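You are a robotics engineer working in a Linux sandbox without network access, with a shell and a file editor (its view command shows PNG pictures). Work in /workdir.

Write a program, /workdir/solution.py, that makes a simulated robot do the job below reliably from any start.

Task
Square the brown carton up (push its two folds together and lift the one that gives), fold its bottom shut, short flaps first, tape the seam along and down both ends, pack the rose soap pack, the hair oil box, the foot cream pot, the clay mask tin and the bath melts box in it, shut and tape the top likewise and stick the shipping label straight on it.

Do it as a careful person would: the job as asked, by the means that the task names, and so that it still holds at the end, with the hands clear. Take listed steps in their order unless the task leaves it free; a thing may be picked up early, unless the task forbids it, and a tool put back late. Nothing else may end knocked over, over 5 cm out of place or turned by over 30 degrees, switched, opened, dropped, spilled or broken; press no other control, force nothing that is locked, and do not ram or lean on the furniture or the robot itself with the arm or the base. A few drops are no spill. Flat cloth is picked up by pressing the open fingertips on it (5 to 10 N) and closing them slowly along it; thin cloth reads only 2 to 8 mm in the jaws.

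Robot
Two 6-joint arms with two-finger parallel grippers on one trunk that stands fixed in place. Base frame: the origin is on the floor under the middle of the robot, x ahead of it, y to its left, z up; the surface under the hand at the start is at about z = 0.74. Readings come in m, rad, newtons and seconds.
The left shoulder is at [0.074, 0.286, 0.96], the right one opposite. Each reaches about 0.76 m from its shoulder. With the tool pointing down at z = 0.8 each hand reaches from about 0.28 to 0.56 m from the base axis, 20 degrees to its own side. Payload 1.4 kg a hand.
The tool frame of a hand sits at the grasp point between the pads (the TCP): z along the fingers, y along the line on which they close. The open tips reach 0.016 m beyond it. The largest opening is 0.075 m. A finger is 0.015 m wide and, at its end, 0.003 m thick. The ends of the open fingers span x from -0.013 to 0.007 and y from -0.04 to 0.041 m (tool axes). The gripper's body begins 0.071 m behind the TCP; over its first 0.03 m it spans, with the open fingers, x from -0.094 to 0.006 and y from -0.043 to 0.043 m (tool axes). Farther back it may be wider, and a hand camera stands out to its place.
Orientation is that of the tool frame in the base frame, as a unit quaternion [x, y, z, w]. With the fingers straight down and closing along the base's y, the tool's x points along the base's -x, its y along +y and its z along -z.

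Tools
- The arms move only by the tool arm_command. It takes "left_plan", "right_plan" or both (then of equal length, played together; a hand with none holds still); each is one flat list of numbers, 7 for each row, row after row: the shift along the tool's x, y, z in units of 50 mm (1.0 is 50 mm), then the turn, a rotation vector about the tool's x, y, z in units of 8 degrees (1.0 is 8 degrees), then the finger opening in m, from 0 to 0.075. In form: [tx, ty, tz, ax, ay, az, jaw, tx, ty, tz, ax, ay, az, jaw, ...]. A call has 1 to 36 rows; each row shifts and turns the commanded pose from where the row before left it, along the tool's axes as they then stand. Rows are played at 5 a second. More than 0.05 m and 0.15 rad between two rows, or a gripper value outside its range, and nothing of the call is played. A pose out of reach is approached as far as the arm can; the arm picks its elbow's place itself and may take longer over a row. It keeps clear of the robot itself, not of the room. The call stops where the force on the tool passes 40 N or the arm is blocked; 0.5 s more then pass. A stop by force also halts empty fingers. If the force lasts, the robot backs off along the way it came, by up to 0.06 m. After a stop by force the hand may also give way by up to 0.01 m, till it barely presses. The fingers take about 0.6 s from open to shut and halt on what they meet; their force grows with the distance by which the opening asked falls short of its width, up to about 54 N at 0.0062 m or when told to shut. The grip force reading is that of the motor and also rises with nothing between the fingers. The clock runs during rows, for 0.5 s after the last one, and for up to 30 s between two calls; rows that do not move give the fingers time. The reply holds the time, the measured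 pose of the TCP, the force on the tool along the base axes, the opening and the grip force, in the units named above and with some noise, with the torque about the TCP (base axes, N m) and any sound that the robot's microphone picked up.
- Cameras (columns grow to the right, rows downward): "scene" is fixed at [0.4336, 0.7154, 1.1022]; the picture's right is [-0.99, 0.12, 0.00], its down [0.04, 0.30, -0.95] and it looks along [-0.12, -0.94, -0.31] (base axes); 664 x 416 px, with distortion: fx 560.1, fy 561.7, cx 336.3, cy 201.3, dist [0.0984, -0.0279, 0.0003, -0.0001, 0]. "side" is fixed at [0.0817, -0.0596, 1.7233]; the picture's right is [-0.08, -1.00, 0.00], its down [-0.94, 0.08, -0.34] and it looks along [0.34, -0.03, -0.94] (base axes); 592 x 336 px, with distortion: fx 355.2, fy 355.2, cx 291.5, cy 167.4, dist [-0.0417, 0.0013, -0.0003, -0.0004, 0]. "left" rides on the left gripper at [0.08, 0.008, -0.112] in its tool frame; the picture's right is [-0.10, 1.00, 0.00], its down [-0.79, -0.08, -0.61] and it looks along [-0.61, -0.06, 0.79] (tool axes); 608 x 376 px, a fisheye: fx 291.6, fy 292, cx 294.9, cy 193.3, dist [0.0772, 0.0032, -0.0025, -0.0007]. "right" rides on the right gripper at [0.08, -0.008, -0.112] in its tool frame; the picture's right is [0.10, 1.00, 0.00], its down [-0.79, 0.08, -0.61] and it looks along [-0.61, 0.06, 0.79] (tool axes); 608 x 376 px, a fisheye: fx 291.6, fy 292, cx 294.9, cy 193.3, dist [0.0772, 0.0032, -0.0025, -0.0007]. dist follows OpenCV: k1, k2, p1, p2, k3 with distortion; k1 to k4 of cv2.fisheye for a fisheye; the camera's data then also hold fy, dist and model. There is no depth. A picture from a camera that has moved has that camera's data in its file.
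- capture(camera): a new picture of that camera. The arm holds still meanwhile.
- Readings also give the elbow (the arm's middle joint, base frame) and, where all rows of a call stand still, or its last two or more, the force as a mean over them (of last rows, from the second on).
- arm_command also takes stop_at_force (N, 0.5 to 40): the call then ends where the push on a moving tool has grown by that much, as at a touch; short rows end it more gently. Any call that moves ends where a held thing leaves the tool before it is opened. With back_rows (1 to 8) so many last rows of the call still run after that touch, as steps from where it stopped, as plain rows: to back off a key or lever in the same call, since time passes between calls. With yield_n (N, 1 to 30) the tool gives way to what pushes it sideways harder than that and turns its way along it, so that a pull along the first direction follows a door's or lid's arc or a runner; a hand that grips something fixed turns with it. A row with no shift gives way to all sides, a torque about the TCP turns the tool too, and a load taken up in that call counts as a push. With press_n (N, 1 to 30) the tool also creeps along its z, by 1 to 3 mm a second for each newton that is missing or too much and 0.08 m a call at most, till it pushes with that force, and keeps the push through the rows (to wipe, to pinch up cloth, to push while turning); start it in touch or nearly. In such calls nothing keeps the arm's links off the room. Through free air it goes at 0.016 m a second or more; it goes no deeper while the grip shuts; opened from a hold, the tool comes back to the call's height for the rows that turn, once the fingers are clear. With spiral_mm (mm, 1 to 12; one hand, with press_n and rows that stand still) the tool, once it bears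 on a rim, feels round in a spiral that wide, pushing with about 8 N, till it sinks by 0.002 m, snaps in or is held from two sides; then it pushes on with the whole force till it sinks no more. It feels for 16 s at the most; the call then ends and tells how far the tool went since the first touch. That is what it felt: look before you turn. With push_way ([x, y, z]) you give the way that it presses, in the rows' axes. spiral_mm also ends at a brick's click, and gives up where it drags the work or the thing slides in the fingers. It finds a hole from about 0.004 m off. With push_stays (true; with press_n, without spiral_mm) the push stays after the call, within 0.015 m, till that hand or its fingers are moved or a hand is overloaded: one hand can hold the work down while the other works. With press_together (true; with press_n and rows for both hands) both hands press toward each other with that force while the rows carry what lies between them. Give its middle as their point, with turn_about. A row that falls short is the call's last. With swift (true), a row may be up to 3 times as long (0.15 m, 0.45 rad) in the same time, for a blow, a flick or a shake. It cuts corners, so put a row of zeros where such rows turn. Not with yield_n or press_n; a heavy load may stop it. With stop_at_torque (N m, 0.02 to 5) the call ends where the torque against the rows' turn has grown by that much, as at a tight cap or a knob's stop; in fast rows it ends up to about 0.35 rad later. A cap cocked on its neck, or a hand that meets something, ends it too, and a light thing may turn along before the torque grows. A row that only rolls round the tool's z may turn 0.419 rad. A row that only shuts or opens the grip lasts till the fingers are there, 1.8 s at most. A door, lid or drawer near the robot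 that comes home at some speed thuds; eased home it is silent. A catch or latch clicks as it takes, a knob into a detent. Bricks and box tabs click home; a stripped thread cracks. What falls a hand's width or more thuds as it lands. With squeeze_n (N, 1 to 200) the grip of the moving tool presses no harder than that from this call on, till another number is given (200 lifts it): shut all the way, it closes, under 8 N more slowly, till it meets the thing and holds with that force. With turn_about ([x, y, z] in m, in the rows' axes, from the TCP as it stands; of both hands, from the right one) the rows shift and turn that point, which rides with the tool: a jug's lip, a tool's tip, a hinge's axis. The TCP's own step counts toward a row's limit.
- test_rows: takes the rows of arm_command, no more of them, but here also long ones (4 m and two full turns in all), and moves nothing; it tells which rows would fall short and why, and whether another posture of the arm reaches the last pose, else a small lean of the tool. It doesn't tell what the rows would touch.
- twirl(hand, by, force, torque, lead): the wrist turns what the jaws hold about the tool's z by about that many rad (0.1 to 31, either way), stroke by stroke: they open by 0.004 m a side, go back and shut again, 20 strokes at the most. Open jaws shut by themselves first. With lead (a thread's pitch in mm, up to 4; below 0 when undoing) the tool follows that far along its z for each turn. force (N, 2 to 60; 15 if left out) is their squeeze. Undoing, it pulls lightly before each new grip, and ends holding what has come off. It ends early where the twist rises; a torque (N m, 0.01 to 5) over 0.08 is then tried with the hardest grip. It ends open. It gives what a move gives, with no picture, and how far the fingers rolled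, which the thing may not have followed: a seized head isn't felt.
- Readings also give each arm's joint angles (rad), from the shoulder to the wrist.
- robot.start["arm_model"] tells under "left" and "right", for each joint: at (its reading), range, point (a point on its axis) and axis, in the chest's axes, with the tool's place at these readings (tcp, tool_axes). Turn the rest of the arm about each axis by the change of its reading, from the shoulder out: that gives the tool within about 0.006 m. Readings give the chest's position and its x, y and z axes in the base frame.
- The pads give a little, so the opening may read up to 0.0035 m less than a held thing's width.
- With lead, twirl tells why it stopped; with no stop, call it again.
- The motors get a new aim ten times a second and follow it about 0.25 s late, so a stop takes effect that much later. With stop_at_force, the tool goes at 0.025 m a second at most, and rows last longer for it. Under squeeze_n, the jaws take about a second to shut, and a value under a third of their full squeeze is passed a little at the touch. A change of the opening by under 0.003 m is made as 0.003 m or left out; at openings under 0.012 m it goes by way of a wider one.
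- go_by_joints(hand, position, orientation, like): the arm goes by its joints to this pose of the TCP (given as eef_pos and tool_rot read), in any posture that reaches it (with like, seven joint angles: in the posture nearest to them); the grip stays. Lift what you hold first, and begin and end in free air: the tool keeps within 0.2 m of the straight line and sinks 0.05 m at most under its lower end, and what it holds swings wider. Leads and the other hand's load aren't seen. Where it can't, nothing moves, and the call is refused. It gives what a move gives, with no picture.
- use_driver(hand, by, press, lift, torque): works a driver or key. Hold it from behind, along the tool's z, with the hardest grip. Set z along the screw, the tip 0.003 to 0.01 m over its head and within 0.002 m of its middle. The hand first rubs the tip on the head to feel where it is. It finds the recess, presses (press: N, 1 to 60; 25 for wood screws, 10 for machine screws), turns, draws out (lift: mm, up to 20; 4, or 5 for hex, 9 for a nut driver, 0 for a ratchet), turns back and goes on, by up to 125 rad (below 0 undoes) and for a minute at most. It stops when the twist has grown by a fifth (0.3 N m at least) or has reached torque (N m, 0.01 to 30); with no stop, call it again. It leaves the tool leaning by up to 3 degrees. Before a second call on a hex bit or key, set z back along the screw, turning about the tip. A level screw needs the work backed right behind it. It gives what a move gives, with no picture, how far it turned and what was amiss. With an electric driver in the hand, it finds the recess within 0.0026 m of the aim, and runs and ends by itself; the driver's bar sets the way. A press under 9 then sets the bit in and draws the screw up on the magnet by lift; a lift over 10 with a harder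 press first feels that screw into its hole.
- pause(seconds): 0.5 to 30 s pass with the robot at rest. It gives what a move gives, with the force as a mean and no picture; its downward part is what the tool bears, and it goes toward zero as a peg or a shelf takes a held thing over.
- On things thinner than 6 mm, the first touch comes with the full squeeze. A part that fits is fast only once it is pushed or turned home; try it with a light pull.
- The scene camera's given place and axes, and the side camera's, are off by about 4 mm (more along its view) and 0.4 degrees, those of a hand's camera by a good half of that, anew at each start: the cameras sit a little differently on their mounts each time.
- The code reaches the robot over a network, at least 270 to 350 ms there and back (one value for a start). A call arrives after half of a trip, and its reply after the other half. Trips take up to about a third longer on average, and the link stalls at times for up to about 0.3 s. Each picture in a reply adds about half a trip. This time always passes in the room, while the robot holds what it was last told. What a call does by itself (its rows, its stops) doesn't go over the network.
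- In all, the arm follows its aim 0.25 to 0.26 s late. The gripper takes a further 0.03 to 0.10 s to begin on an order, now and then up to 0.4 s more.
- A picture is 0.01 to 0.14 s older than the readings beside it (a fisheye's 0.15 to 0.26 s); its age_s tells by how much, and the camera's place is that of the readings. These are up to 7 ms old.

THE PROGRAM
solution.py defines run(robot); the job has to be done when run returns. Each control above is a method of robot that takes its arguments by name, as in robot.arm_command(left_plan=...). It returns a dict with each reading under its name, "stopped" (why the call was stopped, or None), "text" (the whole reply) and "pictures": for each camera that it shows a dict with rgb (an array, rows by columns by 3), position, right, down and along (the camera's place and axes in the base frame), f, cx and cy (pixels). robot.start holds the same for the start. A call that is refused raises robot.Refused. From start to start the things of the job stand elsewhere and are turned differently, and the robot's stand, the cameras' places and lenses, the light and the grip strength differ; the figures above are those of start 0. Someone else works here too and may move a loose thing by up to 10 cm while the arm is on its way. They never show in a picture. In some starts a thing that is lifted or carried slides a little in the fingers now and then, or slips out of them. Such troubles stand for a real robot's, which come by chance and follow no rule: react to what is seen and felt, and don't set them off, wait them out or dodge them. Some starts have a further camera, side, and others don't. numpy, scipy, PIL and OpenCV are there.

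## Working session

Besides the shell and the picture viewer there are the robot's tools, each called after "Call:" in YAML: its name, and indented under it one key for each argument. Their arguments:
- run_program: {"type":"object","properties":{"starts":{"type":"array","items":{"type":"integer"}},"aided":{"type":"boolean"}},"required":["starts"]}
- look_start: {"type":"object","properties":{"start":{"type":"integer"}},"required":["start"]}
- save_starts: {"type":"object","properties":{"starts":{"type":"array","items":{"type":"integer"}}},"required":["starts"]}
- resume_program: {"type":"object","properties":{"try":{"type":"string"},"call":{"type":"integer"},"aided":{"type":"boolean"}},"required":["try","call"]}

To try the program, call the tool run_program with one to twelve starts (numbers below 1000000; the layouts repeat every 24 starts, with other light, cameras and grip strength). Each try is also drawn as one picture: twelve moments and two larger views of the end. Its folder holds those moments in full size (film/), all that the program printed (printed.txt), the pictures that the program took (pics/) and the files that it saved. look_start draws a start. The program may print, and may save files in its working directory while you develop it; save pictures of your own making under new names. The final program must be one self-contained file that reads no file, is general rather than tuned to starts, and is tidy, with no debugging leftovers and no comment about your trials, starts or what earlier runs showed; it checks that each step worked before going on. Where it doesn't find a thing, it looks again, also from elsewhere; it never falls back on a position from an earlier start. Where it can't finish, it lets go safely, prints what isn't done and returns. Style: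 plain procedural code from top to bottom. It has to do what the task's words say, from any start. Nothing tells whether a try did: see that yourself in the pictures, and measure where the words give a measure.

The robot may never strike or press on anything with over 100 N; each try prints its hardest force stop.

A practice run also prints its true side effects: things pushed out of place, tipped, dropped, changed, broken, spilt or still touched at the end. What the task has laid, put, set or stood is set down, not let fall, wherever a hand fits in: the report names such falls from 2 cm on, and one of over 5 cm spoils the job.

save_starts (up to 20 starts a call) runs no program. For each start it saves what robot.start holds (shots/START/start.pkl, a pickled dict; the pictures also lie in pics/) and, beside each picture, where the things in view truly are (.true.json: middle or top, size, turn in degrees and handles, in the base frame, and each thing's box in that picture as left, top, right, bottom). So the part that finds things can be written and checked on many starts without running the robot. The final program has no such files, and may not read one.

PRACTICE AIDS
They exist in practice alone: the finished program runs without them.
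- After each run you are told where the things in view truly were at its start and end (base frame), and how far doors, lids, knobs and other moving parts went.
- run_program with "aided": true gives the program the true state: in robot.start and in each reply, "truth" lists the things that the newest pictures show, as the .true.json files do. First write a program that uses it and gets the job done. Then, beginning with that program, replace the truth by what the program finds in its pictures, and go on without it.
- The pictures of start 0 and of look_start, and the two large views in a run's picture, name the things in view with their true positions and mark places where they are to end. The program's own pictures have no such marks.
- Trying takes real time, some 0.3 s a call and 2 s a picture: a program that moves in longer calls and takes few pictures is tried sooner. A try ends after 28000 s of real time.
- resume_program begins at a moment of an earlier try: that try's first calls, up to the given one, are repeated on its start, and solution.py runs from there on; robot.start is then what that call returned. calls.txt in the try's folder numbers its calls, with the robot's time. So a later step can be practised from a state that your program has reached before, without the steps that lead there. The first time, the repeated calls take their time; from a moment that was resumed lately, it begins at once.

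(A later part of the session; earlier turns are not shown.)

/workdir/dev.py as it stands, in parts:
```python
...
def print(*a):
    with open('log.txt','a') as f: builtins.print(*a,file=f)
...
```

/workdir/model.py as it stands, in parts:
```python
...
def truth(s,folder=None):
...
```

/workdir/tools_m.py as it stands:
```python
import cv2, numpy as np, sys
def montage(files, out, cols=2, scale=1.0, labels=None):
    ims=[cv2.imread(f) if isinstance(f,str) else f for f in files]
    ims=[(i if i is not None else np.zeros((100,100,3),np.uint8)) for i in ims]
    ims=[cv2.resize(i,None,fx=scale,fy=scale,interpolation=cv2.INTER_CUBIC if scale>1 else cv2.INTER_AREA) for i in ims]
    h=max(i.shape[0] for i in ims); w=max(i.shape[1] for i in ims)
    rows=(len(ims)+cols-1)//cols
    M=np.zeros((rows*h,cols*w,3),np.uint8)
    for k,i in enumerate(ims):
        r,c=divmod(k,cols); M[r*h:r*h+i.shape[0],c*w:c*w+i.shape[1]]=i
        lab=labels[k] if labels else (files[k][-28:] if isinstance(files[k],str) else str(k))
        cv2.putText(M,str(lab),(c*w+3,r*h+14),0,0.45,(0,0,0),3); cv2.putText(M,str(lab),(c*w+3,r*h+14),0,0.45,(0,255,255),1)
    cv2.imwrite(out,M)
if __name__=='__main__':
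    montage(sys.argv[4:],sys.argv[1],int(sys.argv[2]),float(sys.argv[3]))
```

```bash
cd /workdir; ls; cat dev.py; cat steps.py
```

```text
__pycache__
ba.py
ba2.py
body.py
cal.py
crop.py
dev.py
fitter.py
gen_poses.py
geo.py
gunm.py
kin.py
last.sh
model.py
pics
runs
sheet.py
shots
solution.py
start0
steps.py
tab.py
tmp
tools_m.py
import numpy as np, cv2, time, pickle, builtins
from scipy.spatial.transform import Rotation as Rot
from kin import *
from geo import *
from cal import *
from gunm import *
from fitter import *
from body import *
from tools_m import montage
np.set_printoptions(precision=3,suppress=True,linewidth=200)
S={'jaw':{},'cmd':{},'held':{}}
A=np.array; Z=A([0,0,1.]); HANDS=('left','right')
def print(*a):
    with open('log.txt','a') as f: builtins.print(*a,file=f)
def init(robot,s=3,n=0):
    S['robot']=robot; S['r']=robot.start; S['n']=n; load(s); S['pics']=[]
    for h in HANDS:
        w=robot.start.get(h+'_width',0.075); S['jaw'][h]=0.0 if robot.start.get(h+'_finger_force',0)>5 or w<0.002 else min(0.075,max(0,w)); S['cmd'][h]=pose(h)
def read(h): r=S['r']; return np.array(r[h+'_eef_pos']),Rot.from_quat(r[h+'_tool_rot']).as_matrix()
def pose(h): return to_true(h,*read(h))
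def force(h): return np.array(S['r'][h+'_force'])
def width(h): return S['r'][h+'_width']
def ang(A,B): return np.linalg.norm(Rot.from_matrix(A.T@B).as_rotvec())
def between(a,b,t): return a[0]+(b[0]-a[0])*t,a[1]@Rot.from_rotvec(Rot.from_matrix(a[1].T@b[1]).as_rotvec()*t).as_matrix()
def call(**kw):
    r=S['robot'].arm_command(**kw); S['r']=r; S['n']+=1
    S.setdefault('calls',[]).append((kw,r)); pickle.dump((S['robot'].start,S['calls']),open('calls.pkl','wb'))
    if r['stopped']: print('   STOPPED',r['stopped'][:90])
    extra=[l for l in r['text'].split('\n') if 'sound' in l.lower() or 'microphone' in l.lower() or 'heard' in l.lower()]
    if extra: print('   SOUND',extra)
    return r
def move(left=None,right=None,step=0.03,turnstep=0.12,hold=0,keep=False,**kw):
    P={h:([w] if isinstance(w,tuple) else w) for h,w in(('left',left),('right',right)) if w is not None}
    cur={h:(S['cmd'][h] if keep is True or keep==h else pose(h)) for h in P}; last={h:to_read(h,*cur[h]) for h in P}; rows={h:[] for h in P}; least=1
    for k in range(len(next(iter(P.values())))):
        tg={h:(np.array(P[h][k][0],float),P[h][k][1]) for h in P}
        n=max(max(1,int(np.ceil(max(np.linalg.norm(tg[h][0]-cur[h][0])/step,ang(cur[h][1],tg[h][1])/turnstep)-1e-6))) for h in P)
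        for h in P:
            if len(P[h][k])>2: S['jaw'][h]=P[h][k][2]
            worst=1
            for i in range(n):
                p,R=to_read(h,*between(cur[h],tg[h],(i+1)/n)); p0,R0=last[h]; last[h]=(p,R); q,m=ik(h,p,R)
                if m<worst: worst,qq=m,q
                rows[h].append([*(R0.T@(p-p0)/0.05),*(Rot.from_matrix(R0.T@R).as_rotvec()/np.radians(8)),S['jaw'][h]])
            if worst<0: print('   unreachable',h,tg[h][0],np.round(np.degrees(qq)),round(worst,2))
        for t in np.linspace(0,1,n+1)[1:]:
            B=[whole(h,between(cur[h],tg[h],t) if h in P else pose(h),S['jaw'][h] if S['jaw'][h]>0 else min(width(h),0.03),S['held'].get(h)) for h in HANDS]; least=min(least,gap(*B))
        cur=tg
    if least<0.01: print('   CLOSE hands %.3f'%least)
    if least<-0.012 and not S.get('dare'): raise RuntimeError('collision')
    for h in P: rows[h]+=[[0]*6+[S['jaw'][h]]]*hold
    for i in range(0,len(rows[h]),36):
        r=call(**{h+'_plan':[float(v) for row in rows[h][i:i+36] for v in row] for h in P},**kw)
        if r['stopped']: break
    for h in P: S['cmd'][h]=pose(h) if r['stopped'] else cur[h]
    return r
def settle(left=None,right=None,tol=0.002,n=2):
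    for _ in range(n):
        bad={h:w for h,w in(('left',left),('right',right)) if w is not None and (np.linalg.norm(pose(h)[0]-w[0])>tol or ang(pose(h)[1],w[1])>0.025)}
        if not bad: break
        move(**bad)
def go(left=None,right=None,**kw):
    r=move(left,right,**kw)
    if not r['stopped']: settle(*[(w[-1] if isinstance(w,list) else w) for w in(left,right)])
    return S['r']
def jgo(h,T,floor=0.85,jaw=None):
    q0=ik(h,*pose(h))[0]; q1=ik(h,T[0],T[1])[0]; n=int(np.ceil(np.abs(q1-q0).max()/0.1))
    if jaw is not None: S['jaw'][h]=jaw
    H=np.vstack(hand_parts(0.075)); w=[fk(h,q0+(q1-q0)*t) for t in np.linspace(0,1,n+1)[1:-1]]
    w=[(p+[0,0,max(0,floor-(p+H@R.T)[:,2].min())],R) for p,R in w]+[T]
    return go(**{h:w},step=0.045,turnstep=0.14)
def rel(h,d,**kw):
    p,R=S['cmd'][h] if kw.get('keep') else pose(h); return move(**{h:(p+d,R)},**kw)
def grip(h,w,**kw):
    S['jaw'][h]=w; return call(**{h+'_plan':[0]*6+[w]},**kw)
def cap(c,tag=None):
    r=S['robot'].capture(camera=c); S['n']+=1
    if 'truth' in r: S['truth']={t['name']:t for t in r['truth']}
    pic=r['pictures'][c]
    if c in HANDS: pic=fixpic(c,pic)
    pic['name']=c; pic['hands']={h:(pose(h),width(h)) for h in HANDS}; pic['tag']='%s %s'%(S['n'],tag or '')
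    S['pics'].append(pic); pickle.dump(S['pics'],open('pics.pkl','wb'))
    return pic
def carton():
    T=S.get('truth',{}); c=T.get('brown carton',{})
    nm=lambda k:k[13]+({'w':'W','b':'B','t':'T'}[k[13:].split()[1][0]])
    print('   carton',c.get('centre'),c.get('yaw'),c.get('tilt'),' '.join('%s=%d'%(nm(k),t['now']) for k,t in sorted(T.items(),key=lambda kv:nm(kv[0])[::-1] if 'now' in kv[1] else '') if 'now' in t))
def show(tag=''):
    r=S['r']; print('[%d] %s t=%.0f'%(S['n'],tag,r['t']),*['| %s %d %d %d F %d %d %d w%.1f'%(h[0],*np.round(pose(h)[0]*1000),*np.round(force(h)),width(h)*1000) for h in HANDS])
def tip(t,R,jaw=None): return (np.array(t,float)-0.016*R[:,2],R)+(() if jaw is None else (jaw,))
def look(c='side',tag=None): cap(c,tag); carton(); return S.get('truth')
def viewpose(h,eye,target,prefer=None):
    t,M=MNT[h]; eye=A(eye,float); d=A(target)-eye; d/=np.linalg.norm(d); best=None
    for a in range(0,360,10):
        F=tool(d,[0.01,0.02,1])@turn([0,0,1],a)@turn([1,0,0],-18); R=F@M; p=eye-R@t; o=HANDS[h=='left']; m=min(ik(h,p,R)[1],0.4)+20*min(0,gap(whole(h,(p,R),0.02),whole(o,pose(o),0.02,S['held'].get(o)))-0.04)+(0.3*F[:,1]@prefer if prefer is not None else 0)
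        if best is None or m>best[0]: best=(m,p,R)
    return best[1],best[2]
KP=A([250,280,200,16,14.5,8.])
def loaded(h,T,c,F):
    q=ik(h,T[0],T[1])[0]; _,_,P,Ax=fk(h,q,True); p0,R0=fk(h,q); p,R=fk(h,q+np.cross(Ax,c-P)@F/KP)
    return (T[0]+p-p0,R@R0.T@T[1])+tuple(T[2:])
def touch(h,d,**kw):
    return rel(h,A(d),step=0.005,stop_at_force=9,**kw)
from dev import *
def at(h,c,R,pt,F=None):
    T=(c-R@A(pt),R); return T if F is None else loaded(h,T,c,A(F,float))
def frame(yaw,rho=0):
    R=turn(Z,yaw); return turn(-R[:,0],rho)@R
def lathe(c,yaw,rho,n0,lam,F,gapl=0,gapr=0,rl=(42,25)):
    R=frame(yaw,rho); u,v,w=R.T; n=turn(-u,rho+n0)@Z; l=np.radians(lam)
    RL=tool(u*np.cos(l)-n*np.sin(l),-n); y=turn(Z,yaw)[:,1]
    RR=turn(y,rl[0])@tool(y*np.tan(np.radians(rl[1]))-Z,-y)
    return at('left',c-(0.1085+gapl)*u,RL,[-0.008 if lam>0 else 0.007,0,0.016],F*u),at('right',c+(0.1085+gapr)*u,RR,[0.007,0.003,0.016],-F*u)
def high(rho): r=np.radians(rho); return 0.74+0.123*abs(np.sin(r))+0.0785*abs(np.cos(r))
def both(seq,**kw): return move(left=[a for a,b in seq],right=[b for a,b in seq],**kw)
def tube():
    T=look(); a,b=[A(T['brown carton %s wall'%k]['centre']) if 'brown carton %s wall'%k in T else None for k in('left','right')]
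    if a is None or b is None:
        for c in('scene','left','right'):
            cap(c); T=S['truth']
            a,b=[A(T['brown carton %s wall'%k]['centre']) if 'brown carton %s wall'%k in T else o for k,o in(('left',a),('right',b))]
            if a is not None and b is not None: break
    print('   walls',a,b); return (a+b)/2,np.degrees(np.arctan2(*(b-a)[[1,0]]))
def pins(c,yaw,F,gap=0,rl=(45,20),ll=(45,20)):
    u,y,_=turn(Z,yaw).T
    RR=turn(y,rl[0])@tool(y*np.tan(np.radians(rl[1]))-Z,-y); RL=turn(y,-ll[0])@tool(y*np.tan(np.radians(ll[1]))-Z,-y)
    return at('left',c-(0.105+gap)*u,RL,[0.007,-0.003,0.016],F*u),at('right',c+(0.103+gap)*u,RR,[0.007,0.003,0.016],-F*u)
```

```bash
cd /workdir; cat kin.py; cat body.py; cat cal.py; cat gunm.py; cat runs/020_start3/solution.py
```

```text
import numpy as np
from scipy.spatial.transform import Rotation as Rot
LIM=np.array([[-2.583,3.019],[-1.536,2.059],[0.035,3.054],[-1.536,1.536],[0.035,3.107],[-2.059,2.059]])
def tool(z,x):
    z=np.array(z,float); z/=np.linalg.norm(z); x=np.array(x,float); x=x-z*(x@z); x/=np.linalg.norm(x)
    return np.c_[x,np.cross(z,x),z]
def turn(axis,deg):
    a=np.array(axis,float); return Rot.from_rotvec(a/np.linalg.norm(a)*np.radians(deg)).as_matrix()
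def ik(hand,p,R):
    side=1 if hand=='left' else -1
    x,z=R[:,0],R[:,2]
    w=np.asarray(p)-0.1663*z-0.044*x-[0.06,0.3*side,0.96]
    yaw=np.arctan2(w[1],w[0]); er=np.array([np.cos(yaw),np.sin(yaw),0]); n=np.array([-er[1],er[0],0])
    b=np.arcsin(np.clip(z@n,-1,1)); phi=np.arctan2(-z[2],z@er)
    if phi<-2: phi+=2*np.pi
    u=np.sin(phi)*er+np.array([0,0,np.cos(phi)])
    roll=np.arctan2(np.cross(-u,x)@z,-u@x)
    r=w@er-0.02-0.074*np.cos(phi); h=w[2]+0.074*np.sin(phi)
    L1,L2=0.264,np.hypot(0.245,0.06); D=np.hypot(r,h)
    c=(D*D-L1*L1-L2*L2)/(2*L1*L2); over=max(0,D-L1-L2)
    g=np.arccos(np.clip(c,-1,1))
    q2=np.arctan2(r,h)-np.arctan2(L2*np.sin(g),L1+L2*np.cos(g)); q3=g+np.arctan2(0.06,0.245)
    q=np.array([-side*yaw,q2,q3,phi-q2-q3+np.pi/2,np.pi/2+side*b,-side*roll])
    m=min((q-LIM[:,0]).min(),(LIM[:,1]-q).min(),(L1+L2-D)*8)
    return q,m
def fk(hand,q,full=False):
    side=1 if hand=='left' else -1
    p=np.array([0.06,0.3*side,0.96]); R=np.eye(3); P=[];A=[]
    for off,ax,a in (((0,0,0),(0,0,-side),q[0]),((0.02,0,0),(0,1,0),q[1]),((0,0,0.264),(0,1,0),q[2]-np.pi/2),((0.245,0,0.06),(0,1,0),q[3]),((0.074,0,0),(0,0,side),q[4]-np.pi/2),((0,0,0),(-side,0,0),q[5])):
        p=p+R@off; P.append(p); A.append(R@np.array(ax,float)); R=R@Rot.from_rotvec(np.array(ax,float)*a).as_matrix()
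    R=R@np.array([[0,0,1.],[0,1,0],[-1,0,0]]); p=p+R@[0.044,0,0.1663]
    return (p,R,np.array(P),np.array(A)) if full else (p,R)
def joints(r,h): return np.delete(np.array(r[h+'_joint angles']),2)
def boxpts(x,y,z): return np.array([[a,b,c] for a in x for b in y for c in z],float)
SECT=[(0.016,-0.008,0.003),(-0.012,-0.023,0.011),(-0.037,-0.05,0.021),(-0.053,-0.092,0.029),(-0.064,-0.092,0.029)]
def hand_parts(w):
    parts=[]
    for s in(1,-1):
        for a,b in zip(SECT,SECT[1:]):
            parts.append(np.vstack([boxpts((k[1],0.007),(s*w/2,s*(w/2+k[2])),(k[0],)) for k in(a,b)]))
    parts.append(boxpts((-0.094,0.006),(-0.043,0.043),(-0.062,-0.10)))
    parts.append(boxpts((-0.075,-0.013),(-0.03,0.03),(-0.10,-0.2)))
    parts.append(boxpts((0.07,0.10),(-0.02,0.02),(-0.103,-0.134)))
    parts.append(boxpts((-0.02,0.08),(-0.01,0.01),(-0.118,-0.132)))
    return parts
import numpy as np
from kin import *
from scipy.spatial.distance import cdist
def rod(a,b,r,r2=None):
    a,b=np.array(a,float),np.array(b,float); n=int(np.ceil(np.linalg.norm(b-a)/min(r,r2 or r)))+1
    return np.c_[np.linspace(a,b,n),np.linspace(r,r2 or r,n)]
def hand_balls(w):
    B=[]
    for s in(1,-1):
        y=lambda t:s*(w/2+t)
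        B+=[rod((0,y(0),0.011),(0,y(0.012),-0.055),0.007,0.014),rod((-0.002,y(0),0.011),(-0.042,y(0.008),-0.04),0.007,0.014),rod((-0.042,y(0.01),-0.045),(-0.08,y(0.014),-0.06),0.014),rod((-0.02,y(0.012),-0.055),(-0.04,y(0.012),-0.055),0.015)]
    for y in(-0.025,0,0.025): B.append(rod((-0.074,y,-0.083),(-0.014,y,-0.083),0.023))
    B+=[rod((-0.044,0,-0.11),(-0.044,0,-0.18),0.038),rod((0.0,0,-0.125),(0.07,0,-0.122),0.011),[[0.085,0,-0.119,0.022]]]
    return np.vstack(B)
def put(B,T): return np.c_[B[:,:3]@T[1].T+T[0],B[:,3]]
def arm_balls(h,T):
    _,_,P,_=fk(h,ik(h,T[0],T[1])[0],True)
    return np.vstack([rod(P[1],P[2],0.05),rod(P[2],P[3],0.045),rod(P[3],P[4],0.045)])
GUN_BALLS=np.vstack([rod((-0.175,0.033,0),(-0.283,0.033,0),0.018),rod((0,0,-0.02),(0,0,0.015),0.013),rod((-0.02,0.015,-0.01),(-0.06,0.03,-0.01),0.022),rod((-0.02,0.015,0.01),(-0.06,0.03,0.01),0.02)]+[[[-0.105+0.034*np.cos(t),0.06+0.034*np.sin(t),u,0.021] for t in np.arange(10)*0.628 for u in(-0.012,0.008)]])
def gap(a,b): return (cdist(a[:,:3],b[:,:3])-a[:,3:]-b[:,3]).min()
def whole(h,T,w,held=None):
    B=[put(hand_balls(w),T),arm_balls(h,T)]
    if held is not None: B.append(put(held,T))
    return np.vstack(B)
import numpy as np, pickle
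from kin import *
SAG=np.array([0,0,0,0.3,0.4,0.1])
def gravity(h,q):
    p,R,P,A=fk(h,q,True)
    ms=[(1,(P[1]+P[2])/2,1.4),(2,(P[2]+P[3])/2,1.0),(3,(P[3]+P[4])/2,0.45),(4,P[4],0.4),(5,p+R@[-0.03,0,-0.09],0.7)]
    return np.array([sum(np.cross(c-P[j],[0,0,-9.81*m])@A[j] for k,c,m in ms if k>=j) for j in range(6)])
CAL={}
def load(s):
    x,th=pickle.load(open('/workdir/tmp/bb%d.pkl'%s,'rb')); CAL['right'],CAL['left']=th
def true_of(h,q):
    t=CAL[h]; tau=gravity(h,q)
    dq=t[:6]+np.r_[0,t[17:22]*tau[1:]+t[22:27]*np.tanh(tau[1:]/0.05)]
    p,R=fk(h,q+np.radians(dq)); b=np.array([0.06,0.3 if h=='left' else -0.3,0.96]); Q=Rot.from_rotvec(np.radians([t[9],t[10],0])).as_matrix()
    return b+Q@(p-b)+t[6:9]/1000,Q@R
def to_true(h,p,R):
    q,_=ik(h,p,R); p0,R0=fk(h,q); p1,R1=true_of(h,q)
    return p+p1-p0,R1@R0.T@R
def to_read(h,p,R):
    a,A=np.array(p,float),R
    for _ in range(4):
        b,B=to_true(h,a,A); a=a+p-b; A=R@B.T@A
    return a,A
MOUNT={'left':(np.array([0.08,0.008,-0.112]),np.array([[-0.10,1.00,0.00],[-0.79,-0.08,-0.61],[-0.61,-0.06,0.79]]))}
def fixcam(h,c,p,R):
    P,Q=to_true(h,p,R); t=CAL[h]; c=dict(c); M=Q@Rot.from_rotvec(np.radians(t[14:17])).as_matrix()@R.T
    c['position']=P+Q@(R.T@(c['position']-p)+t[11:14]/1000)
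    for k in('right','down','along'): c[k]=M@c[k]
    return c
def mount(h):
    r=pickle.load(open('/workdir/shots/3/start.pkl','rb')); c=r['pictures'][h]; R=Rot.from_quat(r[h+'_tool_rot']).as_matrix()
    return R.T@(c['position']-r[h+'_eef_pos']),np.array([c['right'],c['down'],c['along']])@R
MNT={h:mount(h) for h in('left','right')}
def fixpic(h,c):
    t,M=MNT[h]; R=Rot.from_matrix(np.array([c['right'],c['down'],c['along']]).T@M).as_matrix()
    return fixcam(h,c,c['position']-R@t,R)
import numpy as np
def circ(c,r,z,n=24): return [np.array([c[0]+r*np.cos(t),c[1]+r*np.sin(t),z]) for t in np.linspace(0,2*np.pi,n+1)]
def poly(p): return list(zip(p,p[1:]))
def boxe(x,y,z):
    E=[]
    for a in x:
        for b in y: E.append((np.array([a,b,z[0]]),np.array([a,b,z[1]])))
    for a in x:
        for c in z: E.append((np.array([a,y[0],c]),np.array([a,y[1],c])))
    for b in y:
        for c in z: E.append((np.array([x[0],b,c]),np.array([x[1],b,c])))
    return E
def gun_edges():
    E=[]
    for z in(-0.024,0.024): E+=poly(circ((0,0),0.012,z,12))+poly(circ((-0.108,0.0594),0.054,z))
    E+=poly(circ((-0.108,0.0594),0.038,0.024))
    E+=boxe((-0.292,-0.166),(0.030,0.052),(-0.017,0.017))
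    E+=[(np.array([-0.012,0.0245,-0.025]),np.array([-0.012,0.0245,0.025]))]
    return E
def place(E,p,R): return [(p+R@a,p+R@b) for a,b in E]
from kin import *
def gun_at(p,sig,al):
    s,a=np.radians([sig,al]); e=np.array([np.cos(s),np.sin(s),0]); Z=np.array([0,0,1.])
    h=np.cos(a)*e-np.sin(a)*Z; n=np.cos(a)*Z+np.sin(a)*e
    return np.array(p,float),np.c_[h,n,np.cross(h,n)]
def grip_of(lam,flip=False,h=-0.192,u=-0.006):
    l=np.radians(lam); R=tool([np.sin(l),0,-np.cos(l)],[1 if flip else -1,0,0]); return np.array([h,0.0335,u]),R
def comp(a,b): return a[0]+a[1]@b[0],a[1]@b[1]
def inv(a): return -a[1].T@a[0],a[1].T
import sys; sys.path.insert(0,'/workdir')
from dev import *
def run(robot):
    init(robot); O=A([0.375,-0.105,0]); u=A([0,-1.,0]); v=A([1.,0,0])
    P=lambda s,z,t=-0.025:O+s*u+t*v+z*Z
    lean=lambda lam,phi:turn(v,lam)@tool([np.tan(np.radians(phi)),0,-1],[-1,0,0])
    def at(h,c,R,y,F=None):
        T=(c-R@[0.007,y,0.016],R); return T if F is None else loaded(h,T,c,F[0]*u+F[1]*Z)
    RL=lean(-30,15); RR=lean(28,22); w=0.012
    Lf=lambda s,z,F=None:at('left',P(s,z),RL,-0.003,F); Rt=lambda s,z,F=None:at('right',P(s,z),RR,w/2+0.003,F)
    def N(th,F): t=np.radians(th); return Rt(0.105+0.15*np.cos(t),0.7437+0.15*np.sin(t),F)
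    def K(th,d,lam=None,F=None,shift=0):
        t=np.radians(th); cs,cz=0.105+0.15*np.cos(t),0.7437+0.15*np.sin(t); z=cz+0.004-d
        lam=np.degrees(np.arcsin(d/0.075)) if lam is None else lam
        if th>90-lam: s=cs+(z-cz)/np.tan(t)+0.004/np.sin(t)
        else: s=cs+0.004*np.sin(t)-(cz-0.004*np.cos(t)-z)*np.tan(np.radians(lam))
        return at('right',P(s+shift,z),lean(lam,22),-0.0375,F)
    jgo('left',Lf(-0.114,0.88),jaw=0); jgo('right',Rt(0.262,0.86),jaw=w)
    go(left=Lf(-0.114,0.753),right=Rt(0.262,0.759)); show()
    move(left=Lf(-0.109,0.743,(0,-5)),right=Rt(0.262,0.7485,(0,-3)),step=0.005,keep=True); show('down'); cap('right'); cap('left')
    print(pose('left')[0]-Lf(-0.109,0.743)[0],pose('right')[0]-Rt(0.262,0.7485)[0])
    move(left=Lf(-0.107,0.743,(5,-6)),right=N(2,(-6,-3)),step=0.005,keep=True); show('in'); look()
    for th,F in((2,12),(6,12),(12,10),(20,7),(30,5),(45,4),(60,4)):
        move(left=Lf(-0.107,0.743,(F*0.8,-6)),right=N(th,(-F,-2)),step=0.01,keep=True); show('th %d'%th); look(); print(pose('right')[0]-N(th,None)[0])
    cap('right')
    move(right=[N(45,None),N(30,None),Rt(0.27,0.82)],step=0.015); show('back'); look()
    go(right=K(20,0.016,25,None,0.02)+(0.075,)); cap('right')
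    for th,d,lam,F in((20,0.016,25,2),(30,0.016,25,3),(45,0.018,22,3),(60,0.02,19,3)):
        move(right=K(th,d,lam,(-F,0)),step=0.01,keep=True); show('th %d'%th); look()
    for th in(75,90):
        move(right=K(th,0.02,None,(-4,-3 if th<80 else -8)),step=0.01,keep=True); show('th %d'%th); look()
    cap('scene'); rel('left',A([-0.02,0.06,0.06])); rel('left',A([-0.03,0.1,0.1]))
    for th,d,sh,F in((105,0.02,0,(-2,-8)),(120,0.018,0,(-1,-6)),(135,0.014,0.04,(0,-3)),(150,0.011,0.09,(0,-3)),(163,0.007,0.125,(0,-3))):
        move(right=K(th,d,None,F,sh),step=0.01,keep=True); show('th %d'%th); look()
    cap('scene')
    for th,d,sh in((150,0.011,0.09),(135,0.014,0.04),(120,0.014,0.02),(100,0.014,0.02)):
        move(right=K(th,d,None,None,sh),step=0.01,keep=True); show('th %d'%th); look()
    rel('right',A([0,-0.03,0.05])); show(); look(); S['r']=robot.pause(seconds=10); S['n']+=1; look(); cap('scene')
```

View /workdir/start0/pics/000_scene.png

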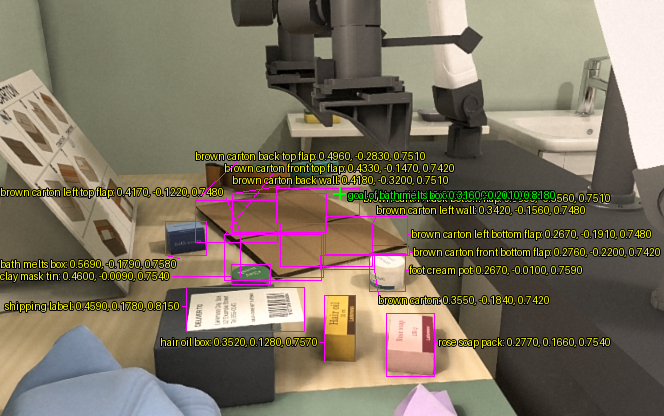

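View /workdir/start0/pics/000_side.png

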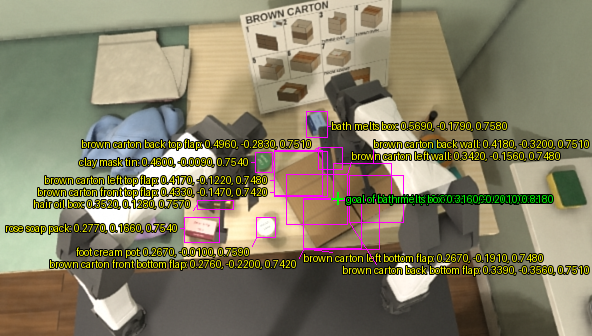

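```bash
cd /workdir; ls runs; ls runs/025_start3 runs/025_start3/*/ | head -60; cat runs/025_start3/solution.py; cat last.sh sheet.py crop.py
```

```text
003_start3
004_start3
005_start3
006_start3
007_start3
008_start3
009_start0
009_start3
009_start6
011_start3
012_start3
013_start3
014_start3
015_start3
016_start3
017_start3
018_start3
019_start3
020_start3
021_start3
022_start3
023_start3
024_start3
025_start3
026_start3
runs/025_start3:
calls.pkl
calls.txt
film
film.png
log.txt
pics
pics.pkl
printed.txt
solution.py

runs/025_start3/film/:
00_93s.png
01_93s.png
02_101s.png
03_107s.png
04_110s.png
05_112s.png
06_112s.png
07_115s.png
08_117s.png
09_120s.png
10_125s.png
11_125s.png

runs/025_start3/pics/:
088_scene.json
088_scene.png
089_side.json
089_side.png
101_side.json
101_side.png
103_side.json
103_side.png
104_scene.json
104_scene.png
106_side.json
106_side.png
107_scene.json
107_scene.png
109_side.json
109_side.png
110_scene.json
110_scene.png
112_side.json
112_side.png
113_scene.json
113_scene.png
115_side.json
115_side.png
116_scene.json
116_scene.png
118_side.json
118_side.png
120_side.json
120_side.png
121_scene.json
121_scene.png
import sys; sys.path.insert(0,'/workdir')
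from steps import *
def run(robot):
    init(robot,n=72); c,yaw=tube(); F=5; y=turn(Z,yaw)[:,1]; c=c-0.033*y
    a,b=pins(c,yaw,0,0.03)
    jgo('left',(a[0]+0.1*Z,a[1]),jaw=0.0); jgo('right',(b[0]+0.12*Z,b[1]),jaw=0.0)
    go(*pins(c,yaw,0,0.015)); show()
    both([pins(c,yaw,0),pins(c,yaw,F)],step=0.008,keep=True); show('squeeze'); tube()
    for dz in(0.02,0.05,0.08,0.11,0.125):
        both([pins(c+dz*Z,yaw,F)],step=0.012,keep=True); show('lift'); tube(); cap('scene')
    both([pins(c+0.078*Z,yaw,F)],step=0.012,keep=True); show('down'); tube()
    both([pins(c+0.078*Z,yaw,0),pins(c+0.078*Z,yaw,0,0.03)],step=0.01,keep=True); show('off'); tube(); cap('scene')
#!/bin/bash
ls -d /workdir/runs/* | sort | tail -${1:-1} | head -1
import sys,pickle,subprocess,numpy as np
from tools_m import montage
a=sys.argv[1:]; d=a[0] if a[0].startswith('runs') else subprocess.check_output(['./last.sh',a[0]],text=True).strip()
P=pickle.load(open(d+'/pics.pkl','rb')); cols=int(a[1]); sc=float(a[2])
if len(a)>3: P=[p for p in P if p['name'] in a[3].split(',') or p['tag'].split()[0] in a[3].split(',')]
montage([np.clip(255*(p['rgb'][:,:,::-1]/255.)**0.8,0,255).astype(np.uint8) for p in P],'tmp/a.png',cols,sc,[p['tag'] for p in P])
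import sys,pickle,subprocess,numpy as np
from tools_m import montage
from geo import *
a=sys.argv[1:]; d=a[0] if a[0].startswith('runs') else subprocess.check_output(['./last.sh',a[0]],text=True).strip()
P=pickle.load(open(d+'/pics.pkl','rb')); cols=int(a[1]); sc=float(a[2]); c=np.array(eval(a[3])); w,h=eval(a[4])
if len(a)>5: P=[p for p in P if p['name'] in a[5].split(',') or p['tag'].split()[0] in a[5].split(',')]
ims=[]
for p in P:
    u=project(p,c); ims.append(np.clip(255*(cv2.getRectSubPix(p['rgb'],(w,h),(round(u[0])+0.5*(w%2==0),round(u[1])+0.5*(h%2==0)))[:,:,::-1]/255.)**0.8,0,255).astype(np.uint8))
montage(ims,'tmp/a.png',cols,sc,[p['tag'] for p in P])
```

```bash
cd /workdir; cat model.py | head -30; cat tmp/lay.py; python3 - <<'E'
from model import *
import numpy as np
for s in range(24):
    T=truth(s); c=T['brown carton']; print(s,np.round(c['centre'][:2],3),c['yaw'],end=' | ' if s%3<2 else '\n')
T=truth(3)
for k,t in T.items(): print(k,{a:b for a,b in t.items() if a not in('name','box')})
E
tail -12 runs/020_start3/log.txt
```

```text
import numpy as np, cv2, json
from geo import *
def truth(s,folder=None):
    T={}
    for c in ['scene','side','left','right']:
        try: d=json.load(open('shots/%d/pics/000_%s.true.json'%(s,c)))
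        except: continue
        for t in d['things']: T[t['name']]=t
    if 'brown carton' not in T:
        t=T['brown carton inside']; a=np.radians(t['yaw']); T['brown carton']=dict(centre=[t['top'][0]-0.042*np.sin(a),t['top'][1]+0.042*np.cos(a),0.742],yaw=t['yaw'])
    return T
def flat_edges(c,yaw):
    a=np.radians(yaw); u=np.array([np.cos(a),np.sin(a),0]); v=np.array([-u[1],u[0],0]); c=np.array([c[0],c[1],0])
    P=lambda s,t,z:c+s*u+t*v+[0,0,z]
    zl=lambda s:0.7475+(s+0.105)/0.15*0.005 if s<0.045 else 0.7525
    poly=[(-0.105,-0.119),(0.042,-0.119),(0.045,-0.046),(0.048,-0.123),(0.255,-0.123),(0.255,0.123),(0.048,0.123),(0.045,0.046),(0.042,0.119),(-0.105,0.119)]
    pts=[P(s,t,zl(s)) for s,t in poly]
    return [(pts[i],pts[(i+1)%len(pts)]) for i in range(len(pts))]
def box_edges(c,size,yaw,round_=False):
    a=np.radians(yaw); u=np.array([np.cos(a),np.sin(a),0]); v=np.array([-u[1],u[0],0]); c=np.array(c)
    if round_: pts=[c+size[0]/2*(np.cos(t)*u+np.sin(t)*v)+[0,0,size[2]/2] for t in np.linspace(0,2*np.pi,13)[:-1]]
    else: pts=[c+i*size[0]/2*u+j*size[1]/2*v+[0,0,size[2]/2] for i,j in((1,1),(1,-1),(-1,-1),(-1,1))]
    return [(pts[i],pts[(i+1)%len(pts)]) for i in range(len(pts))]
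def all_edges(T):
    E=flat_edges(T['brown carton']['centre'],T['brown carton']['yaw'])
    for n in ['rose soap pack','hair oil box','foot cream pot','clay mask tin','bath melts box','shipping label']:
        if n in T: E+=box_edges(T[n]['centre'],T[n]['size'],T[n]['yaw'],n[:4] in('foot','clay'))
    return E
def draw(c,E,im=None,col=(0,0,255),s=1):
    if im is None: im=cv2.resize(c['rgb'][:,:,::-1],None,fx=s,fy=s,interpolation=cv2.INTER_CUBIC)
import sys; sys.path.insert(0,'/workdir')
from model import *
from tools_m import montage
ims=[]
for s in range(24):
    T=truth(s); im=np.full((300,400,3),255,np.uint8)
    px=lambda p:(int((0.45-p[1])*340),int((0.85-p[0])*340))
    def dr(E,c):
        for a,b in E: cv2.line(im,px(a),px(b),c,1,cv2.LINE_AA)
    c=T['brown carton']; dr(flat_edges(c['centre'],c['yaw']),(0,80,160))
    for n,col in zip(['rose soap pack','hair oil box','foot cream pot','clay mask tin','bath melts box','shipping label'],[(200,0,255),(0,190,220),(120,120,120),(0,160,0),(255,0,0),(0,0,0)]):
        if n in T: dr(box_edges(T[n]['centre'],T[n]['size'],T[n]['yaw'],n[:4] in('foot','clay')),col)
    for n,t in T.items():
        if 'gun' in n: dr(box_edges(t['centre'],t['size'],t['yaw']),(160,160,0))
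        if 'cloth' in n or 'towel' in n:
            if 'corners' in t: dr(list(zip(t['corners'],t['corners'][1:]+t['corners'][:1])),(200,200,200))
    for y in(0.3,-0.3): cv2.circle(im,px((0.06,y)),4,(0,0,0),-1); cv2.circle(im,px((0.06,y)),int(0.56*340),(220,220,220),1)
    cv2.line(im,px((0.15,0.4)),px((0.15,-0.4)),(0,0,0),1)
    ims.append(im)
montage(ims,'tmp/a.png',5,1,[str(s) for s in range(24)])
0 [ 0.355 -0.184] -65.0 | 1 [ 0.475 -0.184] -90.0 | 2 [ 0.42  -0.214] -89.0
3 [ 0.375 -0.105] -90.0 | 4 [ 0.425 -0.255] -90.0 | 5 [ 0.475 -0.205] -90.0
6 [ 0.525 -0.155] -90.0 | 7 [ 0.43  -0.193] -77.0 | 8 [ 0.465 -0.113] -82.0
9 [ 0.475 -0.155] -90.0 | 10 [ 0.425 -0.155] -90.0 | 11 [ 0.441 -0.168] -72.0
12 [ 0.421 -0.178] -81.0 | 13 [ 0.325 -0.255] -90.0 | 14 [ 0.379 -0.177] -89.0
15 [ 0.325 -0.155] -90.0 | 16 [ 0.448 -0.114] -93.0 | 17 [ 0.311 -0.263] -98.0
18 [ 0.425 -0.255] -90.0 | 19 [ 0.455 -0.257] -90.0 | 20 [ 0.464 -0.145] -70.0
21 [ 0.425 -0.055] -90.0 | 22 [ 0.433 -0.277] -79.0 | 23 [ 0.521 -0.244] -106.0
brown carton {'centre': [0.375, -0.105, 0.742], 'size': [0.21, 0.096, 0.004], 'yaw': -90.0, 'tilt': 0, 'foot_top_z': [0.74, 0.743]}
rose soap pack {'centre': [0.257, 0.204, 0.754], 'size': [0.078, 0.05, 0.028], 'yaw': 66.0, 'tilt': 0, 'foot_top_z': [0.74, 0.768]}
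brown carton inside {'top': [0.333, -0.105, 0.818], 'size': [0.198, 0.138], 'yaw': -90.0}
hair oil box {'centre': [0.394, 0.24, 0.757], 'size': [0.092, 0.034, 0.034], 'yaw': -119.0, 'tilt': 0, 'foot_top_z': [0.74, 0.774]}
foot cream pot {'centre': [0.347, 0.14, 0.759], 'size': [0.05, 0.05, 0.038], 'yaw': 87.0, 'tilt': 0, 'foot_top_z': [0.74, 0.778]}
clay mask tin {'centre': [0.451, 0.057, 0.754], 'size': [0.054, 0.054, 0.028], 'yaw': 37.0, 'tilt': 0, 'foot_top_z': [0.74, 0.768]}
bath melts box {'centre': [0.544, 0.042, 0.758], 'size': [0.056, 0.046, 0.036], 'yaw': -46.0, 'tilt': 0, 'foot_top_z': [0.74, 0.776]}
shipping label {'centre': [0.522, 0.182, 0.815], 'size': [0.076, 0.114, 0.0], 'yaw': -78.0, 'tilt': 0, 'foot_top_z': [0.814, 0.816]}
purple face cloth {'centre': [0.302, 0.435, 0.768], 'corners': [[0.26, 0.496, 0.762], [0.268, 0.32, 0.743], [0.325, 0.349, 0.765], [0.325, 0.547, 0.743]], 'top_z': 0.818, 'own_corners': [[0.325, 0.547, 0.743], [0.36, 0.43, 0.745], [0.268, 0.32, 0.743], [0.366, 0.452, 0.786]], 'lies_open': 0.21}
brown carton left bottom flap {'centre': [0.293, -0.075, 0.748], 'handles': [[0.263, -0.099, 0.749]], 'moves': 'turns', 'axis': [0.0, -1.0, 0.03], 'pivot': [0.331, -0.075, 0.748], 'now': 0.0, 'shut_open': [90.0, 0.0]}
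brown carton front bottom flap {'centre': [0.289, -0.105, 0.742], 'handles': [[0.259, -0.071, 0.742]], 'moves': 'turns', 'axis': [0.0, 1.0, 0.0], 'pivot': [0.327, -0.105, 0.742], 'now': 0.0, 'shut_open': [90.0, 0.0]}
brown carton left wall {'centre': [0.375, -0.075, 0.748], 'moves': 'turns', 'axis': [-1.0, 0.0, 0.0], 'pivot': [0.375, -0.15, 0.749], 'now': 2.0, 'shut_open': [90.0, 0.0]}
brown carton back bottom flap {'centre': [0.289, -0.255, 0.751], 'handles': [[0.259, -0.289, 0.751]], 'moves': 'turns', 'axis': [0.0, -1.0, 0.0], 'pivot': [0.327, -0.255, 0.751], 'now': 0.0, 'shut_open': [90.0, 0.0]}
brown carton left top flap {'centre': [0.457, -0.075, 0.748], 'handles': [[0.487, -0.075, 0.748]], 'moves': 'turns', 'axis': [0.0, 1.0, -0.03], 'pivot': [0.419, -0.075, 0.748], 'now': 0.0, 'shut_open': [90.0, 0.0]}
brown carton back wall {'centre': [0.375, -0.255, 0.751], 'moves': 'turns', 'axis': [-1.0, 0.0, 0.0], 'pivot': [0.375, -0.36, 0.749], 'now': 178.0, 'shut_open': [90.0, 0.0]}
brown carton front top flap {'centre': [0.461, -0.105, 0.742], 'handles': [[0.491, -0.105, 0.742]], 'moves': 'turns', 'axis': [0.0, -1.0, 0.0], 'pivot': [0.423, -0.105, 0.742], 'now': 0.0, 'shut_open': [90.0, 0.0]}
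   carton [0.382, -0.132, 0.742] -88.0 0 bB=0 fB=0 rB=0 bT=0 fT=1 rT=0 bW=45 rW=135
[60] th 150 t=72 | l 300 179 912 F -1 0 -1 w0.0 | r 355 -128 854 F -4 -4 26 w75.1
   carton [0.382, -0.132, 0.742] -88.0 0 bB=0 fB=0 rB=0 bT=0 fT=1 rT=0 bW=45 rW=135
[62] th 135 t=75 | l 300 179 912 F 0 -1 1 w0.0 | r 354 -125 866 F -2 -2 2 w75.1
   carton [0.382, -0.132, 0.742] -88.0 0 bB=0 fB=0 rB=0 bT=0 fT=1 rT=0 bW=45 rW=135
[64] th 120 t=77 | l 300 179 912 F 0 0 0 w0.0 | r 349 -133 885 F 0 1 -2 w75.1
   carton [0.382, -0.132, 0.742] -88.0 0 bB=0 fB=0 rB=0 bT=0 rT=0 bW=55 lW=124 rW=124
[66] th 100 t=79 | l 300 179 912 F 0 0 0 w0.0 | r 350 -178 906 F 2 0 0 w75.1
   carton [0.382, -0.132, 0.742] -88.0 0 bB=0 fB=0 rB=0 bT=0 rT=0 bW=75 lW=104 rW=104
[68]  t=81 | l 300 179 912 F 0 0 -1 w0.0 | r 355 -208 955 F 0 0 -2 w75.1
   carton [0.382, -0.132, 0.742] -88.0 0 bB=0 fB=0 lB=0 rB=0 bT=0 rT=0 bW=87 rW=92
   carton [0.382, -0.132, 0.742] -88.0 0 bB=0 lB=0 rB=0 bT=0 rT=0 bW=87 lW=92 rW=92
```

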